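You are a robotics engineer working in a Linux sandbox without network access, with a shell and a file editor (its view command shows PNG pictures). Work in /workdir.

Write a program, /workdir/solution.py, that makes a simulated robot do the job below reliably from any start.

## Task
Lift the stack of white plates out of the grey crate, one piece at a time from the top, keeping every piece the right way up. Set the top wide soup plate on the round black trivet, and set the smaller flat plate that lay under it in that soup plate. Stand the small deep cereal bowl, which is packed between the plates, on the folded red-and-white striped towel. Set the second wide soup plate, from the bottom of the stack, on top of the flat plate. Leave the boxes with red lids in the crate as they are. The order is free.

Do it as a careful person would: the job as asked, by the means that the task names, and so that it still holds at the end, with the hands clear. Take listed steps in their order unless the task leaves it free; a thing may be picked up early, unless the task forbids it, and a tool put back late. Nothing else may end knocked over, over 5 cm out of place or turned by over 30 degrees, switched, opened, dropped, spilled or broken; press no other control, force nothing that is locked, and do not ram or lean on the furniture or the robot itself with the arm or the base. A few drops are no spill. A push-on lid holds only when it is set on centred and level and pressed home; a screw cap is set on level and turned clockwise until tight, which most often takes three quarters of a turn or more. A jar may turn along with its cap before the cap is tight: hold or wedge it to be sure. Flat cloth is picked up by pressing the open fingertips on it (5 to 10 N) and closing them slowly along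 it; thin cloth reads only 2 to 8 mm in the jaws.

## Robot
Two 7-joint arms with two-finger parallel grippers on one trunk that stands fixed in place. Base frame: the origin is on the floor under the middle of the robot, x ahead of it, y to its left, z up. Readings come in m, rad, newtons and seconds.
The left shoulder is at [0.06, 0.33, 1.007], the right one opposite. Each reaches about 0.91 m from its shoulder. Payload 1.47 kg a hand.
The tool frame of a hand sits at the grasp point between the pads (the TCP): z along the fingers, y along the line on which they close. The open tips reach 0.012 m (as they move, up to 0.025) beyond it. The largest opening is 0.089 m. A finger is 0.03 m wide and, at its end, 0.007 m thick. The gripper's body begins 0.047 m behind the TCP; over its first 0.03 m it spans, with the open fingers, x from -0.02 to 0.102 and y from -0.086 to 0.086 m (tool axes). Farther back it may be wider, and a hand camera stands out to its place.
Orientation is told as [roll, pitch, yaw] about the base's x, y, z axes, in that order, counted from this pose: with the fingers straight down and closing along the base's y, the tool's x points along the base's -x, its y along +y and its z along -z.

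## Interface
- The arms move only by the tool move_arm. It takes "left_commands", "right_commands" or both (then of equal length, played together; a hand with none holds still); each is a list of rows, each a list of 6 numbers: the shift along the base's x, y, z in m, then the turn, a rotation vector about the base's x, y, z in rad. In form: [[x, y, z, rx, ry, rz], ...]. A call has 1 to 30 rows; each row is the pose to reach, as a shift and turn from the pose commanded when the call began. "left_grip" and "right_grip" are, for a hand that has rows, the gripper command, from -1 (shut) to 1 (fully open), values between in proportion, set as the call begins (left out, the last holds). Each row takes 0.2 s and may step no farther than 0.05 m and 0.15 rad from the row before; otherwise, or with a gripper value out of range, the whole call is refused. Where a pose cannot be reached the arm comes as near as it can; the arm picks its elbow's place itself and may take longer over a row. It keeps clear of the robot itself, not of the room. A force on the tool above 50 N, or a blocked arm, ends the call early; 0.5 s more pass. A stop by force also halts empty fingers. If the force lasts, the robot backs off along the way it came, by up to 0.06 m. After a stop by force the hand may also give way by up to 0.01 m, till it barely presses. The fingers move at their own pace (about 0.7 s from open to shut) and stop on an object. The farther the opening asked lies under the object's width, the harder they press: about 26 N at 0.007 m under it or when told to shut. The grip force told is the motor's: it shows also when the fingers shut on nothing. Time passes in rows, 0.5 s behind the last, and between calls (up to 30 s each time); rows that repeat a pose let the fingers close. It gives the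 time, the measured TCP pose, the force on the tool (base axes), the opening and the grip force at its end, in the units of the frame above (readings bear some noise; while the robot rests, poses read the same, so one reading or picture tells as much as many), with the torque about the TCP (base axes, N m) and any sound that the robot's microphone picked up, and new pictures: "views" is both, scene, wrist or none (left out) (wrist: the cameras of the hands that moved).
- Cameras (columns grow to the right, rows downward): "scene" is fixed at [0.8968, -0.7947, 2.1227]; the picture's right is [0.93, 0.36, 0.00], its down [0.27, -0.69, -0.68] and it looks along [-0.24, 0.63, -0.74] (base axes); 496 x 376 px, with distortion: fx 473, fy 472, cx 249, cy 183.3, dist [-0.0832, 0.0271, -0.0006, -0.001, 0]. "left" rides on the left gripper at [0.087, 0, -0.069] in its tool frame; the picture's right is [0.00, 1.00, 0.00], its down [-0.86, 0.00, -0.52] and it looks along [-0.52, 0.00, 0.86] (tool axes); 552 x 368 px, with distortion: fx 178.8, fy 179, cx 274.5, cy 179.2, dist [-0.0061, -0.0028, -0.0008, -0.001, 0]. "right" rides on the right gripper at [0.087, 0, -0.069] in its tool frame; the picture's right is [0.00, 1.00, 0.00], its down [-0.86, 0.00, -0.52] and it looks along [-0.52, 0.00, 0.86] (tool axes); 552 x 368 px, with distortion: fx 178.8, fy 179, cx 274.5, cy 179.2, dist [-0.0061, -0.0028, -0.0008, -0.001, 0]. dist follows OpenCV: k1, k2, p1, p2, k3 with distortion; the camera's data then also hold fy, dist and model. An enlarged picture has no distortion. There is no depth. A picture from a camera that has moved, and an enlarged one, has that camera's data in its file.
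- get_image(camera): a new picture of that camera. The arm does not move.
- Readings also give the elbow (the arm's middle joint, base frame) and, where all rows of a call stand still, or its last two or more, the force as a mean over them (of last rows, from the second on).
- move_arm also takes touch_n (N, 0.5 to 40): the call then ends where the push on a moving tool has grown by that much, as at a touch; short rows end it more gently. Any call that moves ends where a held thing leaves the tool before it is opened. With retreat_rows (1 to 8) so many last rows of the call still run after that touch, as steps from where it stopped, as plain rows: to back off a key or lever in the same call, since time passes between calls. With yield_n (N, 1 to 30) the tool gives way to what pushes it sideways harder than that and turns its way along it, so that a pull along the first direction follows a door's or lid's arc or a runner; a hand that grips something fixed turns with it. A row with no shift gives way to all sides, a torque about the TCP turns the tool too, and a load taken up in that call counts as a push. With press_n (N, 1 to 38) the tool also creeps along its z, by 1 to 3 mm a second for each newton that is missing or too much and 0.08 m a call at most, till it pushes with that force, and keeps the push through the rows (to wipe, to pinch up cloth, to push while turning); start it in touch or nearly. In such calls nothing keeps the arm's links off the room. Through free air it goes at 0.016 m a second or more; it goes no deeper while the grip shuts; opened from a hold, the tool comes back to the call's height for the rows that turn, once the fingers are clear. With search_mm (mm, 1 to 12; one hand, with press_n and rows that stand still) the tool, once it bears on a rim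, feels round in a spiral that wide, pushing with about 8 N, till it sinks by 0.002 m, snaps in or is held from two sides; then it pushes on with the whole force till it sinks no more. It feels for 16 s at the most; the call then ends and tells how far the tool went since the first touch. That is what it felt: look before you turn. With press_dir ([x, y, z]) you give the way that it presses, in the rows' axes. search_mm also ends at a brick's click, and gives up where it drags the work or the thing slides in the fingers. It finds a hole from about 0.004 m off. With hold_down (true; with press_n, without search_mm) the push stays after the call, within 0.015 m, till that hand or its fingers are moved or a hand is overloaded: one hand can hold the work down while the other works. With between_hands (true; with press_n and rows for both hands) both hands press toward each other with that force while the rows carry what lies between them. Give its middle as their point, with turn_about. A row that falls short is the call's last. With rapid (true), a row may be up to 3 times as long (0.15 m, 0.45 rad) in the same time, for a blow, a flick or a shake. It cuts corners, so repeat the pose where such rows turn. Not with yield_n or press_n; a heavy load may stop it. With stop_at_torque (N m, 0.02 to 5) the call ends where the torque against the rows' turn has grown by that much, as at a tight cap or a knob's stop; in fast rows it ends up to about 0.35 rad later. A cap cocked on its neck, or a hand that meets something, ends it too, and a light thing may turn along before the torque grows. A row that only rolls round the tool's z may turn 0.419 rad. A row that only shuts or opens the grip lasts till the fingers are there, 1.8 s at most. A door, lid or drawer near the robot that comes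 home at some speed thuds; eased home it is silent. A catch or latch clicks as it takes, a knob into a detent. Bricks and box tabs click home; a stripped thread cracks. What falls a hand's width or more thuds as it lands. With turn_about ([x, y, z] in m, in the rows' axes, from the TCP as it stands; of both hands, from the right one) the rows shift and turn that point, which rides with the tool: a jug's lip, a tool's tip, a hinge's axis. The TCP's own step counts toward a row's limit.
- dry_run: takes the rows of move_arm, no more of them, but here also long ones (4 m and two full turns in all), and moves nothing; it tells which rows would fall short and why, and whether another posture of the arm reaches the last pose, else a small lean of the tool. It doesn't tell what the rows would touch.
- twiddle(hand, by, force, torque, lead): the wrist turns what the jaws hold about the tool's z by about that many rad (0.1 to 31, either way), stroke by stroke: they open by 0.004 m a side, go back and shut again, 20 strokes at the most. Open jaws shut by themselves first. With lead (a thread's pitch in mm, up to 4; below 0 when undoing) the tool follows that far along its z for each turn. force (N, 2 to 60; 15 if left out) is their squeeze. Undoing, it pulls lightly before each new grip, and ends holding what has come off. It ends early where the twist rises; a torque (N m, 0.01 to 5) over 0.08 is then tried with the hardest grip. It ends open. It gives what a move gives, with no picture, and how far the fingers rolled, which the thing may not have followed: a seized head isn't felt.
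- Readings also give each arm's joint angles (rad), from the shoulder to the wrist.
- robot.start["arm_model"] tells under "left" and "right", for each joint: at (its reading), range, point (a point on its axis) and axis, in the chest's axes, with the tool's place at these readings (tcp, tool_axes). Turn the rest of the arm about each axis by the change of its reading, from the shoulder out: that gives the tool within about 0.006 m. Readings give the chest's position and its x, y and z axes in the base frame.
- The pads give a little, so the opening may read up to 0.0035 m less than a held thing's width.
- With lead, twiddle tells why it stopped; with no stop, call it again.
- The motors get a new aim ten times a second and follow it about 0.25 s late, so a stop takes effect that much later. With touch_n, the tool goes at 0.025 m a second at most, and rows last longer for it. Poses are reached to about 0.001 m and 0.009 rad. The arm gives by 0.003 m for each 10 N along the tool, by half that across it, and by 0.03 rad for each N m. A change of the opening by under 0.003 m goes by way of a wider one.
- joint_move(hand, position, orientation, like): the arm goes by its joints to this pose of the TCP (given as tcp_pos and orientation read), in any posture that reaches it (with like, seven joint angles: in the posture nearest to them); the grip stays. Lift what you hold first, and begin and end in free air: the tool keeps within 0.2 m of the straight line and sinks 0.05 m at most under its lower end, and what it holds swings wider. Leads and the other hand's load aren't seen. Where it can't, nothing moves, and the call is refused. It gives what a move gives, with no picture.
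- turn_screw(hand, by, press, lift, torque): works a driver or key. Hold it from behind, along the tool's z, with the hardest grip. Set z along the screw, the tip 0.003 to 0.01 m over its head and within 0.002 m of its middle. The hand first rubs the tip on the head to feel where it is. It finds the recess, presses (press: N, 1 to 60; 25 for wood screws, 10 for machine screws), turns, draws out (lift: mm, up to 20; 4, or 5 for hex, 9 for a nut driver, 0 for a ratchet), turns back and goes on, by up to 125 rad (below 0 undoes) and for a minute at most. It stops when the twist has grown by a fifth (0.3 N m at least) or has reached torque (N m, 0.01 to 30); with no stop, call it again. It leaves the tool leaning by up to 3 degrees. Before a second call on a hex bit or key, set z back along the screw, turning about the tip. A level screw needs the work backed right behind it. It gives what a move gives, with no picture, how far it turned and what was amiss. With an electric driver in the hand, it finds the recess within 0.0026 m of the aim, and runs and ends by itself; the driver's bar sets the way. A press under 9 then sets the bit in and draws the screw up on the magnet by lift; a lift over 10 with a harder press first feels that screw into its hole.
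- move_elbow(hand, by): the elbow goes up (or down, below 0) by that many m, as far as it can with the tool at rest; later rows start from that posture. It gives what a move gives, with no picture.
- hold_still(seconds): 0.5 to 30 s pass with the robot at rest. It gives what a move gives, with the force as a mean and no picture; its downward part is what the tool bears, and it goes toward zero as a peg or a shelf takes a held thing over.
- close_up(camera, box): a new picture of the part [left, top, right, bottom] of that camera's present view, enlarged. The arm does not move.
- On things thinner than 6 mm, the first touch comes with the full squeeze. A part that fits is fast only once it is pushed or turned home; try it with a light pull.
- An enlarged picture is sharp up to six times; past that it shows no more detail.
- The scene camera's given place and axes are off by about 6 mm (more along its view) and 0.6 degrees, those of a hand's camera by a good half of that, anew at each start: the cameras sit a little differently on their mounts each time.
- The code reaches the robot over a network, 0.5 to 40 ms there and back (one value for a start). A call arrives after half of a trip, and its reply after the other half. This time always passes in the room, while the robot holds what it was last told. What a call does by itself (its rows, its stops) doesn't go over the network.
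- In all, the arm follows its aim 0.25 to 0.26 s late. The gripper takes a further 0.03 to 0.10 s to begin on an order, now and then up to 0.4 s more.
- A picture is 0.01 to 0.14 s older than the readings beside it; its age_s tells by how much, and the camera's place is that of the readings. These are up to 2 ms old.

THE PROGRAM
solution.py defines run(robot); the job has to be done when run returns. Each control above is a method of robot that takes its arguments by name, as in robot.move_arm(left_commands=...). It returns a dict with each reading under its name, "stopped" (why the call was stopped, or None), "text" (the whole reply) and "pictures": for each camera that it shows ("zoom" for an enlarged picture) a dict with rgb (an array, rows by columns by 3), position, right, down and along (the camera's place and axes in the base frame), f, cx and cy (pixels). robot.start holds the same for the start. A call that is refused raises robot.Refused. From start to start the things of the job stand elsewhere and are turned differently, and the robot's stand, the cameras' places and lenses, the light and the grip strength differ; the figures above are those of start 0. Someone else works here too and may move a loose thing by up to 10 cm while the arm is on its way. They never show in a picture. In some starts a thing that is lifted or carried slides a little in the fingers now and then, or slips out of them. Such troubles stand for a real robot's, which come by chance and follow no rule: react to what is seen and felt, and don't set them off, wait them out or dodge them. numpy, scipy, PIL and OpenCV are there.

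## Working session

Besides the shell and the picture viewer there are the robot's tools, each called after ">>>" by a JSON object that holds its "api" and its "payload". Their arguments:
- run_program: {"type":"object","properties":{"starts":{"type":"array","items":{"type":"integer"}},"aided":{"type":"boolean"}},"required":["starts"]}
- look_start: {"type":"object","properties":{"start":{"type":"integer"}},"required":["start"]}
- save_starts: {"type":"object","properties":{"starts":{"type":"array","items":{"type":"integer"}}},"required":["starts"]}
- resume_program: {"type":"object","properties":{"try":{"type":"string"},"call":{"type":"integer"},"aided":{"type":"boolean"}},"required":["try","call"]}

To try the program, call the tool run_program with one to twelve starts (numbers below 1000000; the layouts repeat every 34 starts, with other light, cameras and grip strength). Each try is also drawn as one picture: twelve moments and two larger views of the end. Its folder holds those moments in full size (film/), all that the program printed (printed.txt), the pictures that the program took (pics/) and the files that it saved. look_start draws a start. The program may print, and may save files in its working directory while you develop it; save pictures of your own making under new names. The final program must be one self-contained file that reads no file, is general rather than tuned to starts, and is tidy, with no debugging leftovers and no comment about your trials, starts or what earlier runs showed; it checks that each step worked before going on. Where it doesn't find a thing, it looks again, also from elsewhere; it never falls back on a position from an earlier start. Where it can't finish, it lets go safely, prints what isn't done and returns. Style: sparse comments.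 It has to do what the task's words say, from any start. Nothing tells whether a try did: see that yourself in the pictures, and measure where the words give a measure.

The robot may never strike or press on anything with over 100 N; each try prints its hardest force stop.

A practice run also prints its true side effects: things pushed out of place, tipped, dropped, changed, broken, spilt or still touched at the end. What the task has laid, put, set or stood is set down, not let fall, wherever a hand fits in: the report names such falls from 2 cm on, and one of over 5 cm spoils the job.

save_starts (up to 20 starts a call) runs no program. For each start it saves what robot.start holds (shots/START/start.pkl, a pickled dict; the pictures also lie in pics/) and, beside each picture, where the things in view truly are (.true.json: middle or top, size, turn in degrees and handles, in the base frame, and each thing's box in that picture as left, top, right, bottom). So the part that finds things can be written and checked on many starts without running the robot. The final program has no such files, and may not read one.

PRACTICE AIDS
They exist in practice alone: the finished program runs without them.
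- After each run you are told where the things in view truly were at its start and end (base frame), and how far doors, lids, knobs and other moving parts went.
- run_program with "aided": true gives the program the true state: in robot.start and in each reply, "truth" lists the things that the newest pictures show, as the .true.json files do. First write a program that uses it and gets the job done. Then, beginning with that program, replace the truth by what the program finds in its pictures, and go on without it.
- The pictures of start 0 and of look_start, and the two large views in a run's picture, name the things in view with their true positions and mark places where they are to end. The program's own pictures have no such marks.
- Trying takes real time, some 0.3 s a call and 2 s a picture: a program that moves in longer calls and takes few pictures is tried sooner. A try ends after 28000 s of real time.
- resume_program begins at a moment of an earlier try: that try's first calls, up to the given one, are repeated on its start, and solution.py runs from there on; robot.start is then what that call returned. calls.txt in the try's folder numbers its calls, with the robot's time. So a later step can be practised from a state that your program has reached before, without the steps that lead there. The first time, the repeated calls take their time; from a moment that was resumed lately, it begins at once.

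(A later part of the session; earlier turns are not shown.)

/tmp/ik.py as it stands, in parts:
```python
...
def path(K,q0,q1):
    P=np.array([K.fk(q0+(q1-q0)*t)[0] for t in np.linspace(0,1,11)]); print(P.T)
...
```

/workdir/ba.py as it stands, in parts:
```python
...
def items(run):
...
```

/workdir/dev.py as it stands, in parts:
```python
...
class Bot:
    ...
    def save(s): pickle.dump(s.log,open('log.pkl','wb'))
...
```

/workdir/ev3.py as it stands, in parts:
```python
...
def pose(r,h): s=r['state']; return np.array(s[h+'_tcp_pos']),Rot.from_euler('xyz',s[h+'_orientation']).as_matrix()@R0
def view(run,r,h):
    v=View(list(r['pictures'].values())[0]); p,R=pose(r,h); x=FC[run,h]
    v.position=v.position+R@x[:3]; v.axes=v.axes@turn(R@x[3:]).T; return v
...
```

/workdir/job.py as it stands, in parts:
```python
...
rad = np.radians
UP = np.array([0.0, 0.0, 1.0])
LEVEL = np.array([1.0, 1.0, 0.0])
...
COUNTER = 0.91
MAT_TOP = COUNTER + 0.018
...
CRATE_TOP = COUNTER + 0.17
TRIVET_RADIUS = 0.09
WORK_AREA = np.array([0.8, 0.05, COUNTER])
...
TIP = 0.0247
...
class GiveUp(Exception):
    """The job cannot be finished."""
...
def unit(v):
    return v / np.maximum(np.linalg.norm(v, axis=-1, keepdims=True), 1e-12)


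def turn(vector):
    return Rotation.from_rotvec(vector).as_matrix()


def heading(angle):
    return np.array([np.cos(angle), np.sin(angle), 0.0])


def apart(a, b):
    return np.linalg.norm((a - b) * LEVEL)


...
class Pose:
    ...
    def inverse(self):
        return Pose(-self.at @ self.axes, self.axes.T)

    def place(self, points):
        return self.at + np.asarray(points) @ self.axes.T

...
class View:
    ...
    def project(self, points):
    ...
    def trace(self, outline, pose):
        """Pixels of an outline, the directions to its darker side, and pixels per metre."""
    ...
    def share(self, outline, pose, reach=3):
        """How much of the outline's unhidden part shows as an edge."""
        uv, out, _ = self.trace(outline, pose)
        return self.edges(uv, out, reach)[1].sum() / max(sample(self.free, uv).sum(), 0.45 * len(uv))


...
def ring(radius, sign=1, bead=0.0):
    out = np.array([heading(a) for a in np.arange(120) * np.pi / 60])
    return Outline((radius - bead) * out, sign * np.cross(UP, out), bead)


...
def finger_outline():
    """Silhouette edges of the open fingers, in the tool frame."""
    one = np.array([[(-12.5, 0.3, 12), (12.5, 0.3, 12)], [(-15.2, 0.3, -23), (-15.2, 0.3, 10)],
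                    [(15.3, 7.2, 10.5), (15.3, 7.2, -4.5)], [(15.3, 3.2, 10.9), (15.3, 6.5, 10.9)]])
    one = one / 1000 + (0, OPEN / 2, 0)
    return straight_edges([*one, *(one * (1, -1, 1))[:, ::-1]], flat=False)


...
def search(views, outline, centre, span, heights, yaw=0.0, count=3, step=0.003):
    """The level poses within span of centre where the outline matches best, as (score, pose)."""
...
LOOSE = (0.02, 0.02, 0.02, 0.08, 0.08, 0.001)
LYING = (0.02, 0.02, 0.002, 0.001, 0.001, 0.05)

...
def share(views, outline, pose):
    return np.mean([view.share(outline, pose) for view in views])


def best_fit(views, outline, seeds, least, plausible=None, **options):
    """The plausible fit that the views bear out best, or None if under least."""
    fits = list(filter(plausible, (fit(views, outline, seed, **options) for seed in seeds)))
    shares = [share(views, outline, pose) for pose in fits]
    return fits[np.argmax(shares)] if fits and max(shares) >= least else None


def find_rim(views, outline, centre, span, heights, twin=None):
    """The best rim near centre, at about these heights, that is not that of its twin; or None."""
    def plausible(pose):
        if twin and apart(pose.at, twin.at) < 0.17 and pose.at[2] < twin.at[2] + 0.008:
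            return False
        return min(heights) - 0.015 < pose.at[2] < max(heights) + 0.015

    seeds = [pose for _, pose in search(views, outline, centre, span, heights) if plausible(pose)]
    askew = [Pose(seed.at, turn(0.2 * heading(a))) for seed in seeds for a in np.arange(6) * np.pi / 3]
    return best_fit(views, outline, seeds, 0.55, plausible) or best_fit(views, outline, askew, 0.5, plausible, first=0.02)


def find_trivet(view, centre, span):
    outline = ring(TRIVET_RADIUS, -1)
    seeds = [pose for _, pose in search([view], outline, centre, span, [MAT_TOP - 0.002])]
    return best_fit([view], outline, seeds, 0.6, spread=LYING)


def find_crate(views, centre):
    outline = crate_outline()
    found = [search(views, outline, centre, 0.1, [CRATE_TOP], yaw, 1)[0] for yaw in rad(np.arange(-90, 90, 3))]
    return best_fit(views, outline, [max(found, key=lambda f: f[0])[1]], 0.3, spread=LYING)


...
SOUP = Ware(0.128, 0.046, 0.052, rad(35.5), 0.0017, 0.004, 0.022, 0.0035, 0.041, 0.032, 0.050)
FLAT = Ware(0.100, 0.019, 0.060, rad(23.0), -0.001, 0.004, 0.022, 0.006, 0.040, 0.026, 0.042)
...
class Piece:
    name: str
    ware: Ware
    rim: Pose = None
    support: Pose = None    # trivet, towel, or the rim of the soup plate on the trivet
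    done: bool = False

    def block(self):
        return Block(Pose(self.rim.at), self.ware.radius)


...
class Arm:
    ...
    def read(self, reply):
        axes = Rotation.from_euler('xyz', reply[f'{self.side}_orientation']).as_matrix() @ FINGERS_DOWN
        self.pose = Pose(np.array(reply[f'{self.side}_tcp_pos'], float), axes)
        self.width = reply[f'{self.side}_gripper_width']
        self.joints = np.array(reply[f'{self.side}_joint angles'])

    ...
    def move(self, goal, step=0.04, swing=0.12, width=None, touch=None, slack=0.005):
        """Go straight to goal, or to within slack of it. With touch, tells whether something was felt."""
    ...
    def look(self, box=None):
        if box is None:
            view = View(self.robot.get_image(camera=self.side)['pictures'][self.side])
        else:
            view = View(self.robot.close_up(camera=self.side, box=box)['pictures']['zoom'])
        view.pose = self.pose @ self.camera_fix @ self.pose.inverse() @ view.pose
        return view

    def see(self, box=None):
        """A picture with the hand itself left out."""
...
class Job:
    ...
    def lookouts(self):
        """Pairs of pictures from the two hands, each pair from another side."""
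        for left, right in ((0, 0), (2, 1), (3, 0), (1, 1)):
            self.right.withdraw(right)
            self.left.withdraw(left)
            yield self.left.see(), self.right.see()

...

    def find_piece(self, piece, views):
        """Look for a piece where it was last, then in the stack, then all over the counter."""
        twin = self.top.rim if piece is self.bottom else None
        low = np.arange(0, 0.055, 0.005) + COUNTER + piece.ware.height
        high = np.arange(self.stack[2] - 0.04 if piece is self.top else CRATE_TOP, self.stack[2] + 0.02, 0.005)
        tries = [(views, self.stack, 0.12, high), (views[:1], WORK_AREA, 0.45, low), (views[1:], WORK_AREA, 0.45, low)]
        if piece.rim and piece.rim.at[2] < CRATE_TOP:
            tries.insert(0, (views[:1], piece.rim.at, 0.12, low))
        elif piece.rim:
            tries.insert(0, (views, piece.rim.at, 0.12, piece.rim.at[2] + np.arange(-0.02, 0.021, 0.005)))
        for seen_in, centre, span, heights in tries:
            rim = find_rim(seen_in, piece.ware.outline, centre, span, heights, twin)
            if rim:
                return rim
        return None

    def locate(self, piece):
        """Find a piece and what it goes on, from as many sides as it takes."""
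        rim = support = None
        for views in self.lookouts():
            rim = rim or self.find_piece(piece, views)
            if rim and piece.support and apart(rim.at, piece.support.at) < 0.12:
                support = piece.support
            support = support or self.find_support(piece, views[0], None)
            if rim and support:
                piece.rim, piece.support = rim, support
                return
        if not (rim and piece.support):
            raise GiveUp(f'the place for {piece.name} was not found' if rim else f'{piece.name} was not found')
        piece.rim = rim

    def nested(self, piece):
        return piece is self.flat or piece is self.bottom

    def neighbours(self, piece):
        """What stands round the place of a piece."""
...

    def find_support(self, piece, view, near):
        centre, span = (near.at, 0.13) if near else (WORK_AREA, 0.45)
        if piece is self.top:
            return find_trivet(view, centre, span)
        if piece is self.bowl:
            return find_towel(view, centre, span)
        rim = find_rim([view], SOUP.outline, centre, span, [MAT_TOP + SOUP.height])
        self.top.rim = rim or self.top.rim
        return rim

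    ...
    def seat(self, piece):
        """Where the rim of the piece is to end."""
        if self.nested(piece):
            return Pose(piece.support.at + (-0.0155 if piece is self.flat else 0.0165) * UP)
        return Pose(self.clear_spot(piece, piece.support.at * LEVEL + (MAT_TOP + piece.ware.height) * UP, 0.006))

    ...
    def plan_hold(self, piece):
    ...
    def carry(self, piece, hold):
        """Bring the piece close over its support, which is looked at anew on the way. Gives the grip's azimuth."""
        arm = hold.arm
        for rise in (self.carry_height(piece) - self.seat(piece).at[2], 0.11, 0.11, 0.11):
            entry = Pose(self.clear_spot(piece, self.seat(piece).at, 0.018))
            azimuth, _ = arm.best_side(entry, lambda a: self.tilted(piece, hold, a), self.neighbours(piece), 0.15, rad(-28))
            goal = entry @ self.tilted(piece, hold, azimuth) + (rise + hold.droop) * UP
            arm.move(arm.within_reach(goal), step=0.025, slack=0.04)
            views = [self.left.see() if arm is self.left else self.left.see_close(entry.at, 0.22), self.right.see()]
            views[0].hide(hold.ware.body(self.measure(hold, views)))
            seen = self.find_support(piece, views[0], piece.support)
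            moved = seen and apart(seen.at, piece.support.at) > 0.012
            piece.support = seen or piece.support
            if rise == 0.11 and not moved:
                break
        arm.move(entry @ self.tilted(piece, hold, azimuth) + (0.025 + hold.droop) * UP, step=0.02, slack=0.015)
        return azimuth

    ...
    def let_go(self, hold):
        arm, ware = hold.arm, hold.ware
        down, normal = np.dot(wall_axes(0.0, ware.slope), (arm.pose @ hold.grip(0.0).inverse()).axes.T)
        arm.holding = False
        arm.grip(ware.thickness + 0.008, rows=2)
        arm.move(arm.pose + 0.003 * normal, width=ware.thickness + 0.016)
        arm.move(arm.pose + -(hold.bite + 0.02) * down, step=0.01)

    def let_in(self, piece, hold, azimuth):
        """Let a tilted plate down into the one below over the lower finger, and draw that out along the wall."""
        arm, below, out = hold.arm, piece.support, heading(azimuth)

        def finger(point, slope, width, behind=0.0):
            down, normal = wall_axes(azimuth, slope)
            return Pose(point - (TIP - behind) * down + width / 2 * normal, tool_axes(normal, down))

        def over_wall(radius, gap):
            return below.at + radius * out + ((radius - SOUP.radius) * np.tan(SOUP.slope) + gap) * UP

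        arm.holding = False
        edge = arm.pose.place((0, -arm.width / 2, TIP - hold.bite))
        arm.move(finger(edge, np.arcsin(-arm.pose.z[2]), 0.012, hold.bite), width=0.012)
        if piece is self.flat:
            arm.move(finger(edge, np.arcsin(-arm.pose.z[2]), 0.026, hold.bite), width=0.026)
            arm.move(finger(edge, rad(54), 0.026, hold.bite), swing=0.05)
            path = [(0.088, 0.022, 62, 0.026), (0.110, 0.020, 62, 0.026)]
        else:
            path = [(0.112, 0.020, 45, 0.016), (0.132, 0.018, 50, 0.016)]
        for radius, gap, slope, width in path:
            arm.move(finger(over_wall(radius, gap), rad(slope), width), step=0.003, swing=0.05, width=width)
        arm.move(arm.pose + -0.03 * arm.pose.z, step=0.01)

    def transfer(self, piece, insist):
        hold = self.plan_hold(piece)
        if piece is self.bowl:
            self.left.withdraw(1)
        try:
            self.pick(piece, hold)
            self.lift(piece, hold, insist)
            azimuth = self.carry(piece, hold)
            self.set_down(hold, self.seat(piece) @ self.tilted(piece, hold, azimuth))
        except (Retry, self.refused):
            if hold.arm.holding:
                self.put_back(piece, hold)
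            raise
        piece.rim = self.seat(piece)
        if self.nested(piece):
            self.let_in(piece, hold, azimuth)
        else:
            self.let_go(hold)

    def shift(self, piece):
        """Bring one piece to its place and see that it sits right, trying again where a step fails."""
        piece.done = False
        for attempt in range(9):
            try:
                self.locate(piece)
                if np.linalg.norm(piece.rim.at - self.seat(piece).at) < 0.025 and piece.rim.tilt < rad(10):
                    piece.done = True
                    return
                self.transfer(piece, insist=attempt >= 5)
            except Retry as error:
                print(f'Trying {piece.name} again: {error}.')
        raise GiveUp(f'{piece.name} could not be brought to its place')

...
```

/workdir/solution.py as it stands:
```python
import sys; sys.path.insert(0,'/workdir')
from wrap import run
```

```bash
cd /workdir && ls shots | head -3; cat > ds.py <<'E'
"""lookout pairs with calibrated cameras and the truth, from the logs"""
import pickle,glob,sys,numpy as np,job
from job import *
START=pickle.load(open(sorted(glob.glob('shots/*/start.pkl'))[0],'rb'))
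class Fake:
    start=START; Refused=Exception
    def get_image(s,**k): return s.cur
    def close_up(s,**k): return s.cur
def load(d):
    L=pickle.load(open(d+'/log.pkl','rb')); F=Fake(); J=Job(F); out=[]; known={}
    arms={'left':J.left,'right':J.right}
    for i,r in enumerate(L):
        a=arms[r['cam']]; a.read(r['state']); F.cur=r
        if r['tag'].startswith('calibrate'):
            o=finger_outline(); v=[a.look([1])] if True else None
            a.camera_fix=Pose(np.zeros(3)); v=[a.look([1])]
            seeds=[a.pose+a.pose.axes@(x,0,z) for x in(-.005,0,.005) for z in(-.006,0,.006)]
            s=best_fit(v,o,seeds,0.75,spread=[0.004]*3+[0.005]*3,first=0.006)
            if s: a.camera_fix=s.inverse()@a.pose
        else:
            r['view']=a.see([1] if 'zoom' in r['pictures'] else None) if r['tag'] in WANT or r['tag'].split('<')[0] in WANT else None
    return L
WANT=('','survey')
def pairs(d):
    L=load(d)
    for a,b in zip(L,L[1:]):
        if a['tag'] in('','survey') and a['cam']=='left' and b['cam']=='right':
            yield a['n'],[a['view'],b['view']],(a.get('truth') or [])+(b.get('truth') or [])
E
grep -n "best_fit\|plan_hold" runs/025_start12/trace.txt | awk '/plan_hold/{print p2; print p1; print ""} {p2=p1;p1=$0}' | cut -c1-90
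python3 - <<'E'
import re,glob,numpy as np,collections
S=collections.defaultdict(list)
for d in glob.glob('runs/018_*')+glob.glob('runs/021_*'):
    T=open(d+'/trace.txt').read().split('\n'); blk=[]
    for l in T:
        if 'best_fit' in l: blk.append(l)
        elif 'plan_hold' in l:
            for b in blk:
                m=re.search(r'\[([-\d., ]+)\] t(\d+) \[(.*)\] r([\d.]+)',b)
                if not m: S['None '+b[-6:]].append([0]); continue
                z=eval(m[1])[2]; S[m[4]+' %.2f'%(round(z/0.02)*0.02)].append([float(x) for x in m[3].split()])
            blk=[]
        elif re.match(r'\d+ \d+ [lr] (?!joint_move|withdraw)',l): blk=[]
for k in sorted(S):
    v=S[k]; n=max(set(map(len,v)),key=[len(x) for x in v].count); a=np.array([x for x in v if len(x)==n]); print(k,len(v),'min',a.min(0),'med',np.median(a,0).round(2),'minmean %.2f'%a.mean(1).min())
E
```

```text
0
1
10
11:   ~ best_fit [0.8059, -0.0725, 1.21] t0 [0.925 0.558] r0.127
12:   ~ best_fit [0.9258, 0.2833, 0.9268] t0 [0.861] r0.090

55:   ~ best_fit [0.7974, -0.0783, 1.1782] t0 [0.957 0.782] r0.099
56:   ~ best_fit [0.9289, 0.2883, 0.9734] t1 [0.699] r0.127

120:   ~ best_fit [0.9313, 0.295, 0.9493] t4 [0.934] r0.099
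121:   ~ best_fit [0.7962, -0.0767, 1.1629] t2 [0.698 0.744] r0.073

168:   ~ best_fit None r0.127
171:   ~ best_fit [0.9267, 0.2903, 0.9742] t1 [0.713] r0.127

209:   ~ best_fit None r0.127
210:   ~ best_fit [0.93, -0.1768, 0.9748] t18 [0.543] r0.127

260:   ~ best_fit None r0.127
263:   ~ best_fit [0.9293, 0.2897, 0.9722] t1 [0.715] r0.127

0.047 1.44 24 min [0.968] med [0.98] minmean 0.97
0.073 1.00 25 min [0.829] med [0.93] minmean 0.83
0.073 1.16 27 min [0.533 0.619] med [0.74 0.72] minmean 0.64
0.090 0.92 25 min [0.854] med [0.94] minmean 0.85
0.099 0.96 24 min [0.943] med [0.95] minmean 0.94
0.099 1.18 24 min [0.75  0.613] med [0.93 0.8 ] minmean 0.68
0.127 0.96 13 min [0.675] med [0.76] minmean 0.68
0.127 0.98 70 min [0.688] med [0.84] minmean 0.69
0.127 1.14 28 min [0.777 0.603] med [0.92 0.71] minmean 0.70
0.127 1.20 9 min [0.85  0.544] med [0.89 0.6 ] minmean 0.71
0.127 1.22 16 min [0.772 0.465] med [0.92 0.58] minmean 0.62
0.218 1.08 24 min [0.355 0.432] med [0.46 0.49] minmean 0.41
None r0.127 22 min [0] med [0.] minmean 0.00
```

```bash
cd /workdir && python3 - <<'E'
s=open('job.py').read()
def rep(a,b,n=1):
    global s
    assert s.count(a)==n,(a,s.count(a))
    s=s.replace(a,b)
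a=s.index('def find_rim('); b=s.index('def find_trivet')
s=s[:a]+'''def find_rim(views, outline, centre, span, heights, twin=None, tilts=(0.0, 0.2)):
    """The best rim near centre, at about these heights, that is not that of its twin; or None."""
    def plausible(pose):
        if twin and apart(pose.at, twin.at) < 0.17 and pose.at[2] < twin.at[2] + 0.008:
            return False
        return (min(heights) - 0.012 < pose.at[2] < max(heights) + 0.012 and pose.tilt < max(tilts) + 0.15
                and max(view.share(outline, pose) for view in views) > 0.6)

    places = [pose.at for _, pose in search(views, outline, centre, span, heights, count=5)]
    for tilt in tilts:
        leans = [turn(tilt * heading(a)) for a in np.arange(6 if tilt else 1) * np.pi / 3]
        seeds = [Pose(at, lean) for at in places for lean in leans]
        rim = best_fit(views, outline, seeds, 0.55, plausible, first=0.02 if tilt else 0.008)
        if rim:
            return rim
    return None


'''+s[b:]
a=s.index('    def find_piece('); b=s.index('    def nested(')
s=s[:a]+'''    def find_piece(self, piece, views):
        """Look for a piece where it was last, then in the stack, then all round beside the crate."""
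        twin = self.top.rim if piece is self.bottom else None
        low = np.arange(-0.065, 0.055, 0.005) + COUNTER + piece.ware.height
        high = np.arange(self.stack[2] - 0.04 if piece is self.top else CRATE_TOP, self.stack[2] + 0.02, 0.005)
        beside = self.stack + (0.05, 0.42, 0.0)
        tries = [(views, self.stack, 0.15, high), (views[:1], beside, 0.3, low), (views[1:], beside, 0.3, low)]
        if piece.rim and piece.rim.at[2] < CRATE_TOP:
            tries.insert(0, (views[:1], piece.rim.at, 0.12, low))
        elif piece.rim:
            tries.insert(0, (views, piece.rim.at, 0.12, piece.rim.at[2] + np.arange(-0.02, 0.021, 0.005)))
        for seen_in, centre, span, heights in tries:
            rim = find_rim(seen_in, piece.ware.outline, centre, span, heights, twin)
            if rim:
                return rim
        return None

    def locate(self, piece):
        """Find a piece and what it goes on, from as many sides as it takes."""
        rim = support = None
        if self.nested(piece):
            piece.support = self.top.rim
        for views in self.lookouts():
            rim = rim or self.find_piece(piece, views)
            if rim and piece.support and apart(rim.at, piece.support.at) < 0.12:
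                support = piece.support
            support = support or self.find_support(piece, views[0])
            if rim and support:
                piece.rim, piece.support = rim, support
                return
        if not (rim and piece.support):
            raise GiveUp(f'the place for {piece.name} was not found' if rim else f'{piece.name} was not found')
        piece.rim = rim

'''+s[b:]
rep('''    def find_support(self, piece, view, near):
        centre, span = (near.at, 0.13) if near else (WORK_AREA, 0.45)
''','''    def find_support(self, piece, view):
        centre, span = (piece.support.at, 0.13) if piece.support else (WORK_AREA, 0.45)
''')
rep("centre, span, [MAT_TOP + SOUP.height])","centre, span, [MAT_TOP + SOUP.height], tilts=[0.0])")
rep("self.find_support(piece, views[0], piece.support)","self.find_support(piece, views[0])")
open('job.py','w').write(s)
E
cat > ev.py <<'E'
import sys,glob,time,numpy as np
from ds import *
rng=np.random.default_rng(0)
def rimof(t,dz): return np.array(t['centre'])+dz*UP
for d in sorted(sum([glob.glob('runs/'+a) for a in sys.argv[1:]],[])):
    out=[]; stack=None; ph=0
    for n,views,tr in pairs(d):
        soups=sorted({tuple(t['centre']):t for t in tr if t['name']=='striped soup bowl'}.values(),key=lambda t:t['centre'][2])
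        low=[t for t in soups if t['centre'][2]<1.0]
        if len(low)==1 and abs(low[0]['centre'][2]-0.952)<0.002:
            c=rimof(low[0],0.022); J=Job(Fake()); J.top.rim=Pose(c); J.flat.support=Pose(c+np.r_[rng.uniform(-.07,.07,2),0])
            r=J.find_support(J.flat,views[0])
            out.append('None' if r is None else '%.0f'%(1000*np.linalg.norm(r.at-c))+'(%.2f)'%views[0].share(SOUP.outline,r))
    print(d[5:],*out,flush=True)
E
time python3 ev.py '018_*' '021_*' '025_start12'
```

```text
018_start11 2(0.78) 2(0.78) 0(0.77) 1(0.77) 1(0.78) 1(0.78)
018_start15 4(0.77) 4(0.77) None None None None 2(0.94)
018_start16 5(0.78) 6(0.78) 3(0.78) 2(0.78) 3(0.78) 3(0.78)
018_start19 7(0.92) 7(0.91) 8(0.88) 8(0.89) 8(0.90) 8(0.92)
018_start20 6(0.90) 6(0.90) 6(0.91) 6(0.91) 5(0.92) 5(0.91) 6(0.90)
018_start21 3(0.79) 2(0.79) 1(0.78) 1(0.78) 1(0.78) 2(0.78)
018_start22 2(0.74) 2(0.74) None None None None 3(0.83) None 3(0.82)
018_start3 3(0.72) 3(0.72) 4(0.70) 4(0.70) 4(0.71) 4(0.71)
018_start4 5(0.96) 5(0.96) 7(0.94) 7(0.94) 6(0.93) 6(0.93)
018_start6 5(0.95) 5(0.95) 5(0.95) 5(0.94) 5(0.94) 5(0.92)
018_start8 5(0.91) 5(0.90) 5(0.86) 5(0.86) 6(0.89) 6(0.88)
018_start9 5(0.69) 5(0.69) None None None None
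021_start2 4(0.93) 4(0.94) 5(0.93) 4(0.93) 5(0.90) 5(0.92)
021_start23 5(0.91) 5(0.90) 5(0.87) 5(0.88) 5(0.88) 6(0.88)
021_start24 6(0.78) 7(0.78) None None None None 3(0.93)
021_start25 4(0.96) 4(0.96) 5(0.93) 4(0.94) 5(0.94) 4(0.96) 5(0.95)
021_start26 3(0.69) 3(0.69) None None None None 3(0.75)
021_start28 2(0.78) 2(0.78) 2(0.75) None None None None
021_start29 9(0.87) 9(0.85) 14(0.80) 14(0.80) 18(0.76) 28(0.69) 18(0.76) 14(0.83) 13(0.81)
021_start31 5(0.78) 6(0.78) None None None None
021_start32 3(0.91) 3(0.91) 4(0.91) 4(0.90) 3(0.90) 3(0.89)
021_start33 3(0.70) 3(0.70) None None None None 20(0.76)
021_start5 3(0.75) 3(0.75) None None None None 3(0.83)
021_start7 1(0.82) 2(0.82) None None None None
025_start12 2(0.70) 2(0.70) None None None None 2(0.71) None 3(0.71) None None 2(0.71)
real	0m49.398s
user	0m44.991s
sys	0m1.252s
```

```bash
cd /workdir && cat > /tmp/show.py <<'E'
import sys; sys.path.insert(0,'/workdir')
from ds import *
from PIL import Image
tiles=[]
for d,k in (('runs/021_start29',5),('runs/021_start33',6),('runs/021_start7',3),('runs/018_start9',3)):
    i=0
    for n,views,tr in pairs(d):
        low=list({tuple(t['centre']) for t in tr if t['name']=='striped soup bowl' and t['centre'][2]<1})
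        if len(low)==1 and abs(low[0][2]-0.952)<0.002:
            if i==k:
                c=np.array(low[0])+0.022*UP; v=views[0]
                f=search([v],SOUP.outline,c,0.13,[0.974],count=5)
                print(d,[(round(float(s),2),np.round(1000*(p.at-c))[:2].tolist()) for s,p in f])
                r=fit([v],SOUP.outline,f[0][1]); r2=fit([v],SOUP.outline,Pose(c)); 
                for q in (r,r2): print('   ',np.round(1000*(q.at-c)),np.degrees(q.tilt).round(1),v.share(SOUP.outline,q).round(2))
                u=v.project(c).astype(int); im=np.clip(v.rgb*1.3,0,255).astype(np.uint8)
                im=np.pad(im,((70,70),(70,70),(0,0)))[u[1]:u[1]+140,u[0]:u[0]+140]; im=cv2.resize(im,None,fx=4,fy=4,interpolation=cv2.INTER_CUBIC)
                for q,col in((r,(255,0,0)),(Pose(c),(0,255,0))):
                    for p in v.project(q.place(SOUP.outline.points))[::3]: cv2.circle(im,tuple(((p-u+70.5)*4).astype(int).tolist()),1,col,-1)
                tiles.append(im)
            i+=1
Image.fromarray(np.vstack([np.hstack(tiles[:2]),np.hstack(tiles[2:])])).save('/tmp/v.png')
E
python3 /tmp/show.py
```

```text
runs/021_start29 [(0.65, [0.0, 3.0]), (0.46, [24.0, -15.0]), (0.35, [6.0, -42.0]), (0.27, [39.0, -42.0]), (0.26, [42.0, 9.0])]
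    [-8.  2. 12.] 1.1 0.81
    [-8.  2. 12.] 1.1 0.81
runs/021_start33 [(0.62, [12.0, -12.0]), (0.36, [3.0, -42.0]), (0.32, [30.0, -57.0]), (0.26, [-24.0, -57.0]), (0.23, [-129.0, -33.0])]
    [ 13. -14.  -9.] 5.4 0.76
    [1. 1. 3.] 2.1 0.72
runs/021_start7 [(0.61, [3.0, -12.0]), (0.44, [27.0, -30.0]), (0.33, [3.0, -48.0]), (0.31, [12.0, 18.0]), (0.25, [30.0, -63.0])]
    [ 23. -12. -19.] 4.6 0.79
    [-2. -1.  1.] 0.8 0.81
runs/018_start9 [(0.53, [15.0, -6.0]), (0.29, [6.0, -36.0]), (0.24, [36.0, -30.0]), (0.23, [-117.0, -45.0]), (0.22, [9.0, -66.0])]
    [ 30.  -9. -21.] 4.6 0.71
    [1. 2. 2.] 1.4 0.64
```

View /tmp/v.png

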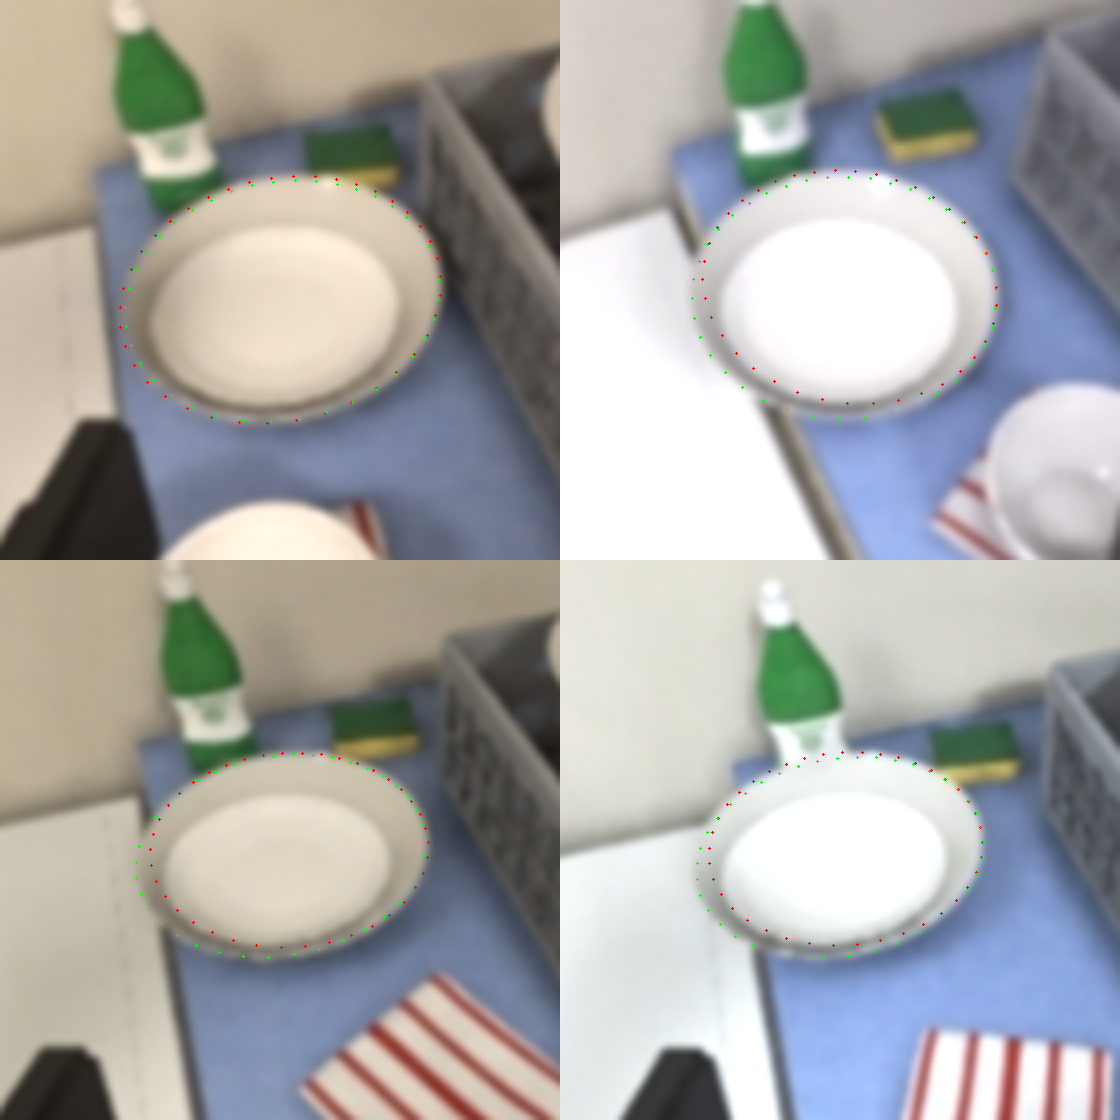

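```bash
cd /workdir && python3 - <<'E'
s=open('job.py').read()
def rep(a,b,n=1):
    global s
    assert s.count(a)==n,(a,s.count(a))
    s=s.replace(a,b)
rep("heights, twin=None, tilts=(0.0, 0.2)):","heights, twin=None):")
rep("pose.tilt < max(tilts) + 0.15","pose.tilt < 0.5")
rep("for tilt in tilts:","for tilt in (0.0, 0.2):")
a=s.index('def find_trivet'); b=s.index('def find_crate')
s=s[:a]+'''def find_round(view, outline, centre, span, height):
    """A round thing that lies level with its edge at this height, or None."""
    seeds = [pose for _, pose in search([view], outline, centre, span, [height])]
    seeds += [seeds[0] + 0.01 * heading(a) for a in np.arange(6) * np.pi / 3]
    return best_fit([view], outline, seeds, 0.58, spread=LYING, first=0.005)


'''+s[b:]
rep("return find_trivet(view, centre, span)","return find_round(view, ring(TRIVET_RADIUS, -1), centre, span, MAT_TOP - 0.002)")
rep("rim = find_rim([view], SOUP.outline, centre, span, [MAT_TOP + SOUP.height], tilts=[0.0])","rim = find_round(view, SOUP.outline, centre, span, MAT_TOP + SOUP.height)")
open('job.py','w').write(s)
E
python3 ev.py '018_*' '021_*' '025_start12'; sed -i 's/^LYING = (0.02, 0.02, 0.002,/LYING = (0.02, 0.02, 0.001,/' job.py;  python3 ev.py '018_start[249]*' '021_start[2379]*'
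```

```text
018_start11 2(0.77) 2(0.78) 2(0.76) 3(0.76) 3(0.76) 3(0.76)
018_start15 3(0.76) 3(0.76) 3(0.73) 3(0.73) 3(0.73) 3(0.74) 3(0.92)
018_start16 3(0.76) 2(0.76) 2(0.77) 2(0.77) 3(0.76) 3(0.77)
018_start19 5(0.90) 5(0.89) 6(0.86) 5(0.86) 6(0.88) 6(0.90)
018_start20 3(0.90) 3(0.90) 5(0.90) 5(0.90) 4(0.92) 4(0.90) 4(0.90)
018_start21 2(0.77) 2(0.77) 3(0.76) 2(0.76) 2(0.77) 3(0.76)
018_start22 4(0.72) 4(0.72) 5(0.68) 5(0.68) 4(0.68) 4(0.68) 4(0.82) 4(0.68) 4(0.83)
018_start3 3(0.71) 3(0.71) 4(0.70) 4(0.70) 4(0.71) 4(0.71)
018_start4 5(0.94) 4(0.93) 6(0.91) 6(0.91) 5(0.90) 6(0.90)
018_start6 5(0.95) 5(0.95) 6(0.94) 6(0.93) 6(0.92) 6(0.89)
018_start8 5(0.90) 4(0.89) 5(0.82) 5(0.82) 6(0.87) 6(0.86)
018_start9 3(0.68) 3(0.68) 3(0.62) 3(0.62) 3(0.60) 3(0.64)
021_start2 4(0.92) 4(0.93) 4(0.92) 4(0.92) 4(0.90) 4(0.91)
021_start23 4(0.88) 4(0.87) 4(0.84) 4(0.84) 4(0.87) 4(0.86)
021_start24 2(0.76) 3(0.76) 5(0.72) 5(0.73) 5(0.72) 5(0.75) 4(0.91)
021_start25 4(0.95) 4(0.95) 4(0.93) 4(0.93) 5(0.92) 4(0.95) 5(0.94)
021_start26 4(0.67) 4(0.67) 4(0.66) 4(0.66) 4(0.66) 4(0.66) 4(0.72)
021_start28 4(0.74) 4(0.75) 5(0.70) 6(0.70) 6(0.72) 6(0.71) 6(0.72)
021_start29 6(0.85) 6(0.83) 7(0.78) 7(0.77) 7(0.76) 7(0.77) 7(0.76) 8(0.80) 8(0.79)
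021_start31 3(0.75) 4(0.75) 4(0.73) 4(0.73) 4(0.73) 4(0.73)
021_start32 4(0.87) 4(0.87) 5(0.86) 5(0.85) 5(0.85) 5(0.84)
021_start33 4(0.66) 4(0.66) 5(0.64) 5(0.64) 5(0.64) 5(0.63) 5(0.66)
021_start5 4(0.72) 4(0.72) 5(0.72) 5(0.72) 6(0.72) 6(0.73) 5(0.80)
021_start7 2(0.81) 2(0.80) 4(0.79) 4(0.78) 4(0.78) 4(0.79)
025_start12 2(0.69) 2(0.70) 2(0.68) 2(0.68) 4(0.68) 2(0.68) 3(0.70) 2(0.67) 3(0.69) 2(0.63) 2(0.67) 2(0.70)
018_start20 2(0.90) 2(0.89) 3(0.89) 3(0.89) 3(0.91) 3(0.89) 3(0.89)
018_start21 1(0.77) 1(0.77) 1(0.75) 1(0.76) 1(0.76) 1(0.75)
018_start22 3(0.71) 3(0.71) 3(0.67) 3(0.66) 3(0.68) 3(0.68) 3(0.81) 2(0.68) 3(0.82)
018_start4 2(0.90) 2(0.90) 2(0.86) 2(0.86) 2(0.85) 2(0.86)
018_start9 3(0.67) 3(0.67) 2(0.61) 2(0.61) 2(0.59) 2(0.63)
021_start2 2(0.89) 2(0.90) 2(0.89) 2(0.89) 3(0.87) 2(0.89)
021_start23 2(0.85) 2(0.85) 2(0.81) 2(0.82) 2(0.85) 2(0.83)
021_start24 2(0.76) 2(0.75) 4(0.71) 4(0.71) 4(0.72) 4(0.74) 3(0.91)
021_start25 4(0.95) 4(0.95) 4(0.92) 4(0.93) 4(0.92) 4(0.95) 4(0.94)
021_start26 3(0.65) 3(0.65) 3(0.63) 3(0.63) 3(0.62) 3(0.63) 3(0.70)
021_start28 2(0.71) 2(0.73) 3(0.69) 2(0.67) 2(0.68) 3(0.68) 2(0.68)
021_start29 3(0.80) 3(0.78) 3(0.72) 3(0.72) 3(0.70) 3(0.71) 3(0.70) 3(0.74) 3(0.72)
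021_start31 3(0.74) 3(0.74) 3(0.71) 3(0.71) 3(0.71) 3(0.71)
021_start32 3(0.83) 3(0.83) 3(0.83) 3(0.82) 3(0.82) 3(0.80)
021_start33 3(0.63) 3(0.63) 3(0.61) 3(0.60) 2(0.61) 3(0.60) 3(0.63)
021_start7 1(0.81) 1(0.80) 2(0.78) 2(0.78) 3(0.77) 3(0.78)
```

```bash
cd /workdir && sed -i 's/seeds, 0.58, spread=LYING/seeds, 0.55, spread=LYING/' job.py && grep -n "let_in" runs/021_start29/trace.txt | cut -c1-150 | head -14; python3 - <<'E'
import re,glob,numpy as np,collections
out=collections.defaultdict(list)
for d in glob.glob('runs/018_*')+glob.glob('runs/021_*'):
    T=open(d+'/trace.txt').read().split('\n'); on=False
    for l in T:
        if ' let_in' in l: on=True
        elif on and 'best_fit' in l:
            m=re.search(r'\[([-\d., ]+)\] t(\d+) \[(.*)\] r([\d.]+)',l)
            if m: out[m[4]].append((round(1000*eval(m[1])[2]),int(m[2]))); on=False
for k,v in out.items(): print(k,sorted(v))
E
```

```text
107:88 124 l let_in [0.7368, 0.2768, 1.0003] F [-1.0, 2.2, -1.8] T0.04 w 0.0129 q [-0.   0.3  1.3  0.5] 
108:89 125 l let_in [0.7408, 0.2719, 1.0044] F [-0.4, 0.8, -1.2] T0.04 w 0.0269 q [-0.   0.3  1.2  0.5] 
109:90 127 l let_in [0.7415, 0.2725, 0.9997] F [-0.7, 1.8, -1.4] T0.04 w 0.0269 q [0.1 0.4 0.7 0.7] 
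110:91 128 l let_in [0.7341, 0.2768, 0.996] F [-0.7, 1.3, -2.2] T0.02 w 0.0269 q [0.2 0.4 0.5 0.8] 
111:92 132 l let_in [0.7167, 0.2905, 1.01] F [0.5, 0.1, 0.1] T0.04 w 0.0266 q [0.2 0.4 0.5 0.8] 
112:93 133 l let_in [0.7045, 0.299, 1.0366] F [0.8, 0.7, -0.3] T0.08 w 0.0266 q [0.2 0.3 0.5 0.9] 
281:234 331 l let_in [0.7227, 0.2956, 1.0021] F [-0.7, 0.2, -3.8] T0.05 w 0.0124 q [-0.1  0.3  1.   0.6] 
282:235 333 l let_in [0.7155, 0.303, 1.0078] F [-0.2, 0.4, -0.9] T0.01 w 0.0163 q [-0.1  0.3  0.9  0.7] 
283:236 335 l let_in [0.7014, 0.3145, 1.0208] F [0.1, 0.6, -0.5] T0.01 w 0.0163 q [-0.1  0.2  0.8  0.7] 
284:237 336 l let_in [0.6853, 0.3266, 1.0443] F [-0.3, -0.1, 0.2] T0.04 w 0.0163 q [-0.1  0.2  0.7  0.8] 
0.099 [(950, 4), (950, 4), (950, 5), (951, 4), (951, 4), (952, 2), (952, 4), (952, 5), (952, 5), (953, 4), (953, 4), (953, 4), (954, 4), (954, 4), (954, 4), (954, 4), (954, 5), (954, 5), (954, 5), (955, 4), (955, 4), (955, 4), (955, 5), (955, 6)]
0.127 [(983, 3), (983, 3), (984, 4), (984, 4), (986, 4), (986, 4), (987, 2), (989, 4), (989, 4), (990, 2), (990, 3), (990, 3), (990, 4), (991, 4), (991, 4), (992, 3), (993, 3), (993, 4), (994, 4), (994, 4), (994, 4), (996, 4), (998, 1)]
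```

```bash
cd /workdir && cat > exp.py <<'E'
import sys; sys.path.insert(0,'/workdir')
import numpy as np, job, pickle
from job import *
np.set_printoptions(precision=4,suppress=True,linewidth=200)
S0=pickle.load(open('/workdir/shots/0/start.pkl','rb'))
def truth(robot):
    r=robot.get_image(camera='left'); T={t['name']:t for t in r['truth'] if t['centre'][2]<1.0}
    print({k[:5]:(v['centre'],v.get('tilt')) for k,v in T.items() if k in('side plate','striped soup bowl')}); return T
def run(robot):
    robot.start={**S0,**robot.start}
    J=Job(robot); arm=J.left
    T=truth(robot); flat=np.array(T['side plate']['centre']); soup=np.array(T['striped soup bowl']['centre'])
    r=best_fit([arm.see()],FLAT.outline,[Pose(soup+0.0065*UP)],0.5,first=0.02); print('seen',r and (r.at,np.degrees(r.tilt)))
    out=unit(-arm.pose.z*LEVEL); off=(flat-soup)@out; print('off',off)
    spot=flat*LEVEL+0.085*out+(0.974-0.0135)*UP
    goal=Pose(spot-TIP*arm.pose.z,arm.pose.axes)
    arm.move(goal+0.022*UP,width=0.0)
    print(arm.move(goal+-0.01*UP,step=0.003,touch=2),arm.pose.at-goal.at)
    rows=np.outer(np.linspace(0,1,8),np.r_[-off*out,0,0,0])
    r=robot.move_arm(left_commands=rows.tolist(),press_n=3,press_dir=[0,0,-1]); arm.read(r); print(r['left_wrist_force'],arm.pose.at-goal.at,r['stopped'],r['clock'])
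    arm.move(arm.pose+0.04*UP)
    truth(robot)
E
echo "import sys; sys.path.insert(0,'/workdir')
from exp import run" > solution.py
```

```text
(no output)
```

>>> {"api": "resume_program", "payload": {"try": "021_start29", "call": 93, "aided": true}}

```text
start 29: the program ran to its end; ended at 139 s after 7 calls; force stops 0; side effects: none; picture: runs/026_start29/film.png
truly, at the start (base frame, m): striped soup bowl middle [0.709, -0.075, 1.188], turned 0.0 degrees; trivet middle [0.801, 0.221, 0.919], turned 62.0 degrees; side plate middle [0.7, -0.08, 1.168], turned 0.0 degrees; cereal bowl middle [0.7, -0.08, 1.129], turned 0.0 degrees; folded tea towel middle [0.554, 0.285, 0.918], turned -93.0 degrees; striped soup bowl middle [0.7, -0.08, 1.113], turned 0.0 degrees
truly, at the end (base frame, m): striped soup bowl middle [0.807, 0.219, 0.952], turned -24.0 degrees; trivet middle [0.801, 0.221, 0.919], turned 62.0 degrees; side plate middle [0.8, 0.226, 0.949], turned 14.0 degrees; cereal bowl middle [0.7, -0.08, 1.129], turned 0.0 degrees; folded tea towel middle [0.554, 0.285, 0.918], turned -93.0 degrees; striped soup bowl middle [0.7, -0.08, 1.113], turned 0.0 degrees; dish soap middle [1.01, 0.28, 1.022], turned -90.0 degrees; top sink unit drawer middle [0.715, 0.089, 0.779], slid to 0.0 (shut 0.0, open 0.475); sponge middle [0.99, 0.11, 0.926]; square box lid middle [0.7, -0.08, 1.013], turned 0.0 degrees; food box middle [0.7, -0.08, 1.052], turned 0.0 degrees; plastic crate middle [0.7, -0.08, 0.995], turned 0.0 degrees; oblong box lid middle [0.7, -0.08, 1.081], turned 0.0 degrees; soup box middle [0.7, -0.08, 0.968], turned 0.0 degrees; second sink unit drawer middle [0.715, 0.089, 0.635], slid to 0.0 (shut 0.0, open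 0.475)
truly, parts that move: top sink unit drawer slides from 0 (shut) to 475 (open) mm: 0 at the start, 0 to 0 on the way, 0 at the end; second sink unit drawer slides from 0 (shut) to 475 (open) mm: 0 at the start, 0 to 0 on the way, 0 at the end
{'strip': ([0.807, 0.22, 0.952], 0), 'side ': ([0.796, 0.23, 0.95], 6)}
seen (array([0.7991, 0.2277, 0.9594]), np.float64(5.995363700765235))
off 0.014786000618911837
True [ 0.0008 -0.0008  0.0081]
[-0.9, 0.8, -0.1] [ 0.0126 -0.0096  0.0026] None 137.9
{'strip': ([0.807, 0.219, 0.952], 0), 'side ': ([0.8, 0.226, 0.949], 4)}
```

```bash
cd /workdir && sed -i 's/rows=np.outer(np.linspace(0,1,8),np.r_\[-off\*out,0,0,0\])/rows=np.outer(np.linspace(0,1,14),np.r_[-off*(1.15*out+0.6*UP),0,0,0])/' exp.py
```

```text
(no output)
```

>>> {"api": "resume_program", "payload": {"try": "021_start29", "call": 93, "aided": true}}

```text
start 29: the program ran to its end; ended at 140 s after 7 calls; force stops 0; side effects: none; picture: runs/027_start29/film.png
truly, at the start (base frame, m): striped soup bowl middle [0.709, -0.075, 1.188], turned 0.0 degrees; trivet middle [0.801, 0.221, 0.919], turned 62.0 degrees; side plate middle [0.7, -0.08, 1.168], turned 0.0 degrees; cereal bowl middle [0.7, -0.08, 1.129], turned 0.0 degrees; folded tea towel middle [0.554, 0.285, 0.918], turned -93.0 degrees; striped soup bowl middle [0.7, -0.08, 1.113], turned 0.0 degrees
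truly, at the end (base frame, m): striped soup bowl middle [0.807, 0.22, 0.952], turned -24.0 degrees; trivet middle [0.801, 0.221, 0.919], turned 62.0 degrees; side plate middle [0.809, 0.219, 0.949], turned 14.0 degrees; cereal bowl middle [0.7, -0.08, 1.129], turned 0.0 degrees; folded tea towel middle [0.554, 0.285, 0.918], turned -93.0 degrees; striped soup bowl middle [0.7, -0.08, 1.113], turned 0.0 degrees; dish soap middle [1.01, 0.28, 1.022], turned -90.0 degrees; top sink unit drawer middle [0.715, 0.089, 0.779], slid to 0.0 (shut 0.0, open 0.475); sponge middle [0.99, 0.11, 0.926]; square box lid middle [0.7, -0.08, 1.013], turned 0.0 degrees; food box middle [0.7, -0.08, 1.052], turned 0.0 degrees; plastic crate middle [0.7, -0.08, 0.995], turned 0.0 degrees; soup box middle [0.7, -0.08, 0.968], turned 0.0 degrees; oblong box lid middle [0.7, -0.08, 1.081], turned 0.0 degrees; second sink unit drawer middle [0.715, 0.089, 0.635], slid to 0.0 (shut 0.0, open 0.475)
truly, parts that move: top sink unit drawer slides from 0 (shut) to 475 (open) mm: 0 at the start, 0 to 0 on the way, 0 at the end; second sink unit drawer slides from 0 (shut) to 475 (open) mm: 0 at the start, 0 to 0 on the way, 0 at the end
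{'strip': ([0.807, 0.22, 0.952], 0), 'side ': ([0.796, 0.23, 0.95], 6)}
seen (array([0.7991, 0.2276, 0.9593]), np.float64(5.9933823278269935))
off 0.014786000618911837
True [ 0.0008 -0.001   0.0076]
[-1.2, 0.6, 0.7] [ 0.0147 -0.0108 -0.0046] None 139.1
{'strip': ([0.807, 0.22, 0.952], 0), 'side ': ([0.809, 0.219, 0.949], 1)}
```

```bash
cd /workdir && python3 - <<'E'
s=open('job.py').read()
def rep(a,b,n=1):
    global s
    assert s.count(a)==n,(a,s.count(a))
    s=s.replace(a,b)
rep('''def find_rim(views, outline, centre, span, heights, twin=None):
    """The best rim near centre, at about these heights, that is not that of its twin; or None."""
    def plausible(pose):
        if twin and apart(pose.at, twin.at) < 0.17 and pose.at[2] < twin.at[2] + 0.008:
            return False
''','''def find_rim(views, outline, centre, span, heights, taken=None):
    """The best rim near centre, at about these heights, and not at the place that is taken; or None."""
    def plausible(pose):
        if taken and apart(pose.at, taken.at) < 0.17 and pose.at[2] < CRATE_TOP:
            return False
''')
rep('''        twin = self.top.rim if piece is self.bottom else None
''','''        taken = piece is self.bottom and self.open_flat(views[0])
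''')
rep("centre, span, heights, twin)","centre, span, heights, taken)")
rep('''    def locate(self, piece):''','''    def open_flat(self, view):
        """The rim of the flat plate in its place, as long as no soup plate covers it."""
        rim = find_rim([view], FLAT.outline, self.top.rim.at, 0.12, [self.seat(self.flat).at[2]])
        return rim if rim and view.share(FLAT.outline, rim) > 0.75 else None

    def locate(self, piece):''')
rep('''    done: bool = False
''','''    placed: bool = False    # set down by the hand
    done: bool = False      # and seen to sit right
''')
rep('''        arm.move(arm.pose + -0.03 * arm.pose.z, step=0.01)

''','''        arm.move(arm.pose + -0.03 * arm.pose.z, step=0.01)

    def level(self, piece, azimuth):
        """The flat plate follows the finger up the wall a little: slide it back with the fingertips."""
        arm, out = self.left, heading(azimuth)
        rim = best_fit([arm.see()], FLAT.outline, [piece.rim], 0.6, first=0.02)
        slide = -0.14 * rim.z @ out if rim else 0.0
        if 0.004 < slide < 0.03:
            brim = Pose(rim.at + 0.085 * out + 0.6 * slide * UP - TIP * arm.pose.z, arm.pose.axes)
            arm.move(brim + 0.016 * UP, width=0.0)
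            if arm.move(brim + -0.015 * UP, step=0.003, touch=2):
                arm.move(arm.pose + -slide * (out + 0.75 * UP), step=0.0015, touch=5)
            arm.move(brim + 0.03 * UP)

''')
rep('''        hold = self.plan_hold(piece)
''','''        hold, piece.placed = self.plan_hold(piece), False
''')
rep('''        piece.rim = self.seat(piece)
        if self.nested(piece):
            self.let_in(piece, hold, azimuth)
        else:
            self.let_go(hold)
''','''        piece.rim, piece.placed = self.seat(piece), True
        if self.nested(piece):
            self.let_in(piece, hold, azimuth)
        else:
            self.let_go(hold)
        if piece is self.flat:
            self.level(piece, azimuth)
''')
rep('''                if np.linalg.norm(piece.rim.at - self.seat(piece).at) < 0.025 and piece.rim.tilt < rad(10):
                    piece.done = True
''','''                seated = np.linalg.norm(piece.rim.at - self.seat(piece).at) < 0.03 and piece.rim.tilt < rad(12)
                if seated and (piece.placed or piece is self.flat or attempt > 4):
                    piece.done = True
''')
open('job.py','w').write(s)
E
cat > ev2.py <<'E'
import sys,glob,time,numpy as np
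from ds import *
for d in sorted(sum([glob.glob('runs/'+a) for a in sys.argv[1:]],[])):
    out=[]
    for n,views,tr in pairs(d):
        low=sorted({tuple(t['centre']) for t in tr if t['name']=='striped soup bowl' and t['centre'][2]<1},key=lambda c:c[2])
        flat=[t for t in tr if t['name']=='side plate' and t['centre'][2]<1]
        if low and (flat or len(low)>1 or low[0][2]>0.96):
            r=find_rim([views[0]],FLAT.outline,np.array(low[0]),0.12,[0.9585])
            out.append(('C' if low[-1][2]>0.96 else 'o')+('-' if r is None else '%.2f'%views[0].share(FLAT.outline,r)))
    print(d[5:],*out,flush=True)
E
python3 ev2.py '018_start[12]*' '021_*' 025_start14 025_start23;  echo "import sys; sys.path.insert(0,'/workdir')
from wrap import run" > solution.py
```

```text
018_start11 o0.95 o0.95 o0.96 o0.95 C- C-
018_start15 o0.96 o0.96 o0.96 o0.95 o0.96 C- C-
018_start16 o0.96 o0.96 o0.96 o0.96 C- C-
018_start19 o0.96 o0.96 o0.96 o0.96 C- C-
018_start20 o0.96 o0.96 o0.96 o0.96 o0.96 C- C-
018_start21 o0.95 o0.95 o0.95 o0.95 C- C-
018_start22 o0.95 o0.94 o0.95 o0.96 o0.95 o0.95 o0.95 C- C-
021_start2 o0.94 o0.94 o0.95 o0.94 C- C-
021_start23 o0.95 o0.95 o0.95 o0.95 C- C-
021_start24 o0.96 o0.96 o0.96 o0.96 o0.97 C- C-
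021_start25 o0.96 o0.96 o0.96 o0.96 o0.96 C- C-
021_start26 o0.96 o0.96 o0.96 o0.96 o0.96 C- C-
021_start28 o0.94 o0.94 o0.95 o0.95 o0.95 C- C-
021_start29 o0.95 o0.95 o0.95 o0.95 o0.95 o0.95 o0.96 C- C-
021_start31 o0.96 o0.96 o0.97 o0.96 C- C-
021_start32 o0.95 o0.95 o0.93 o0.92 C- C-
021_start33 o0.94 o0.94 o0.94 o0.94 o0.95 C- C-
021_start5 o0.94 o0.94 o0.95 o0.95 o0.95 C- C-
021_start7 o0.95 o0.95 o0.96 o0.96 C- C-
025_start14 o0.93 o0.93 o0.93 o0.93 C- C-
025_start23 o0.95 o0.95 o0.96 o0.95 C- C-
```

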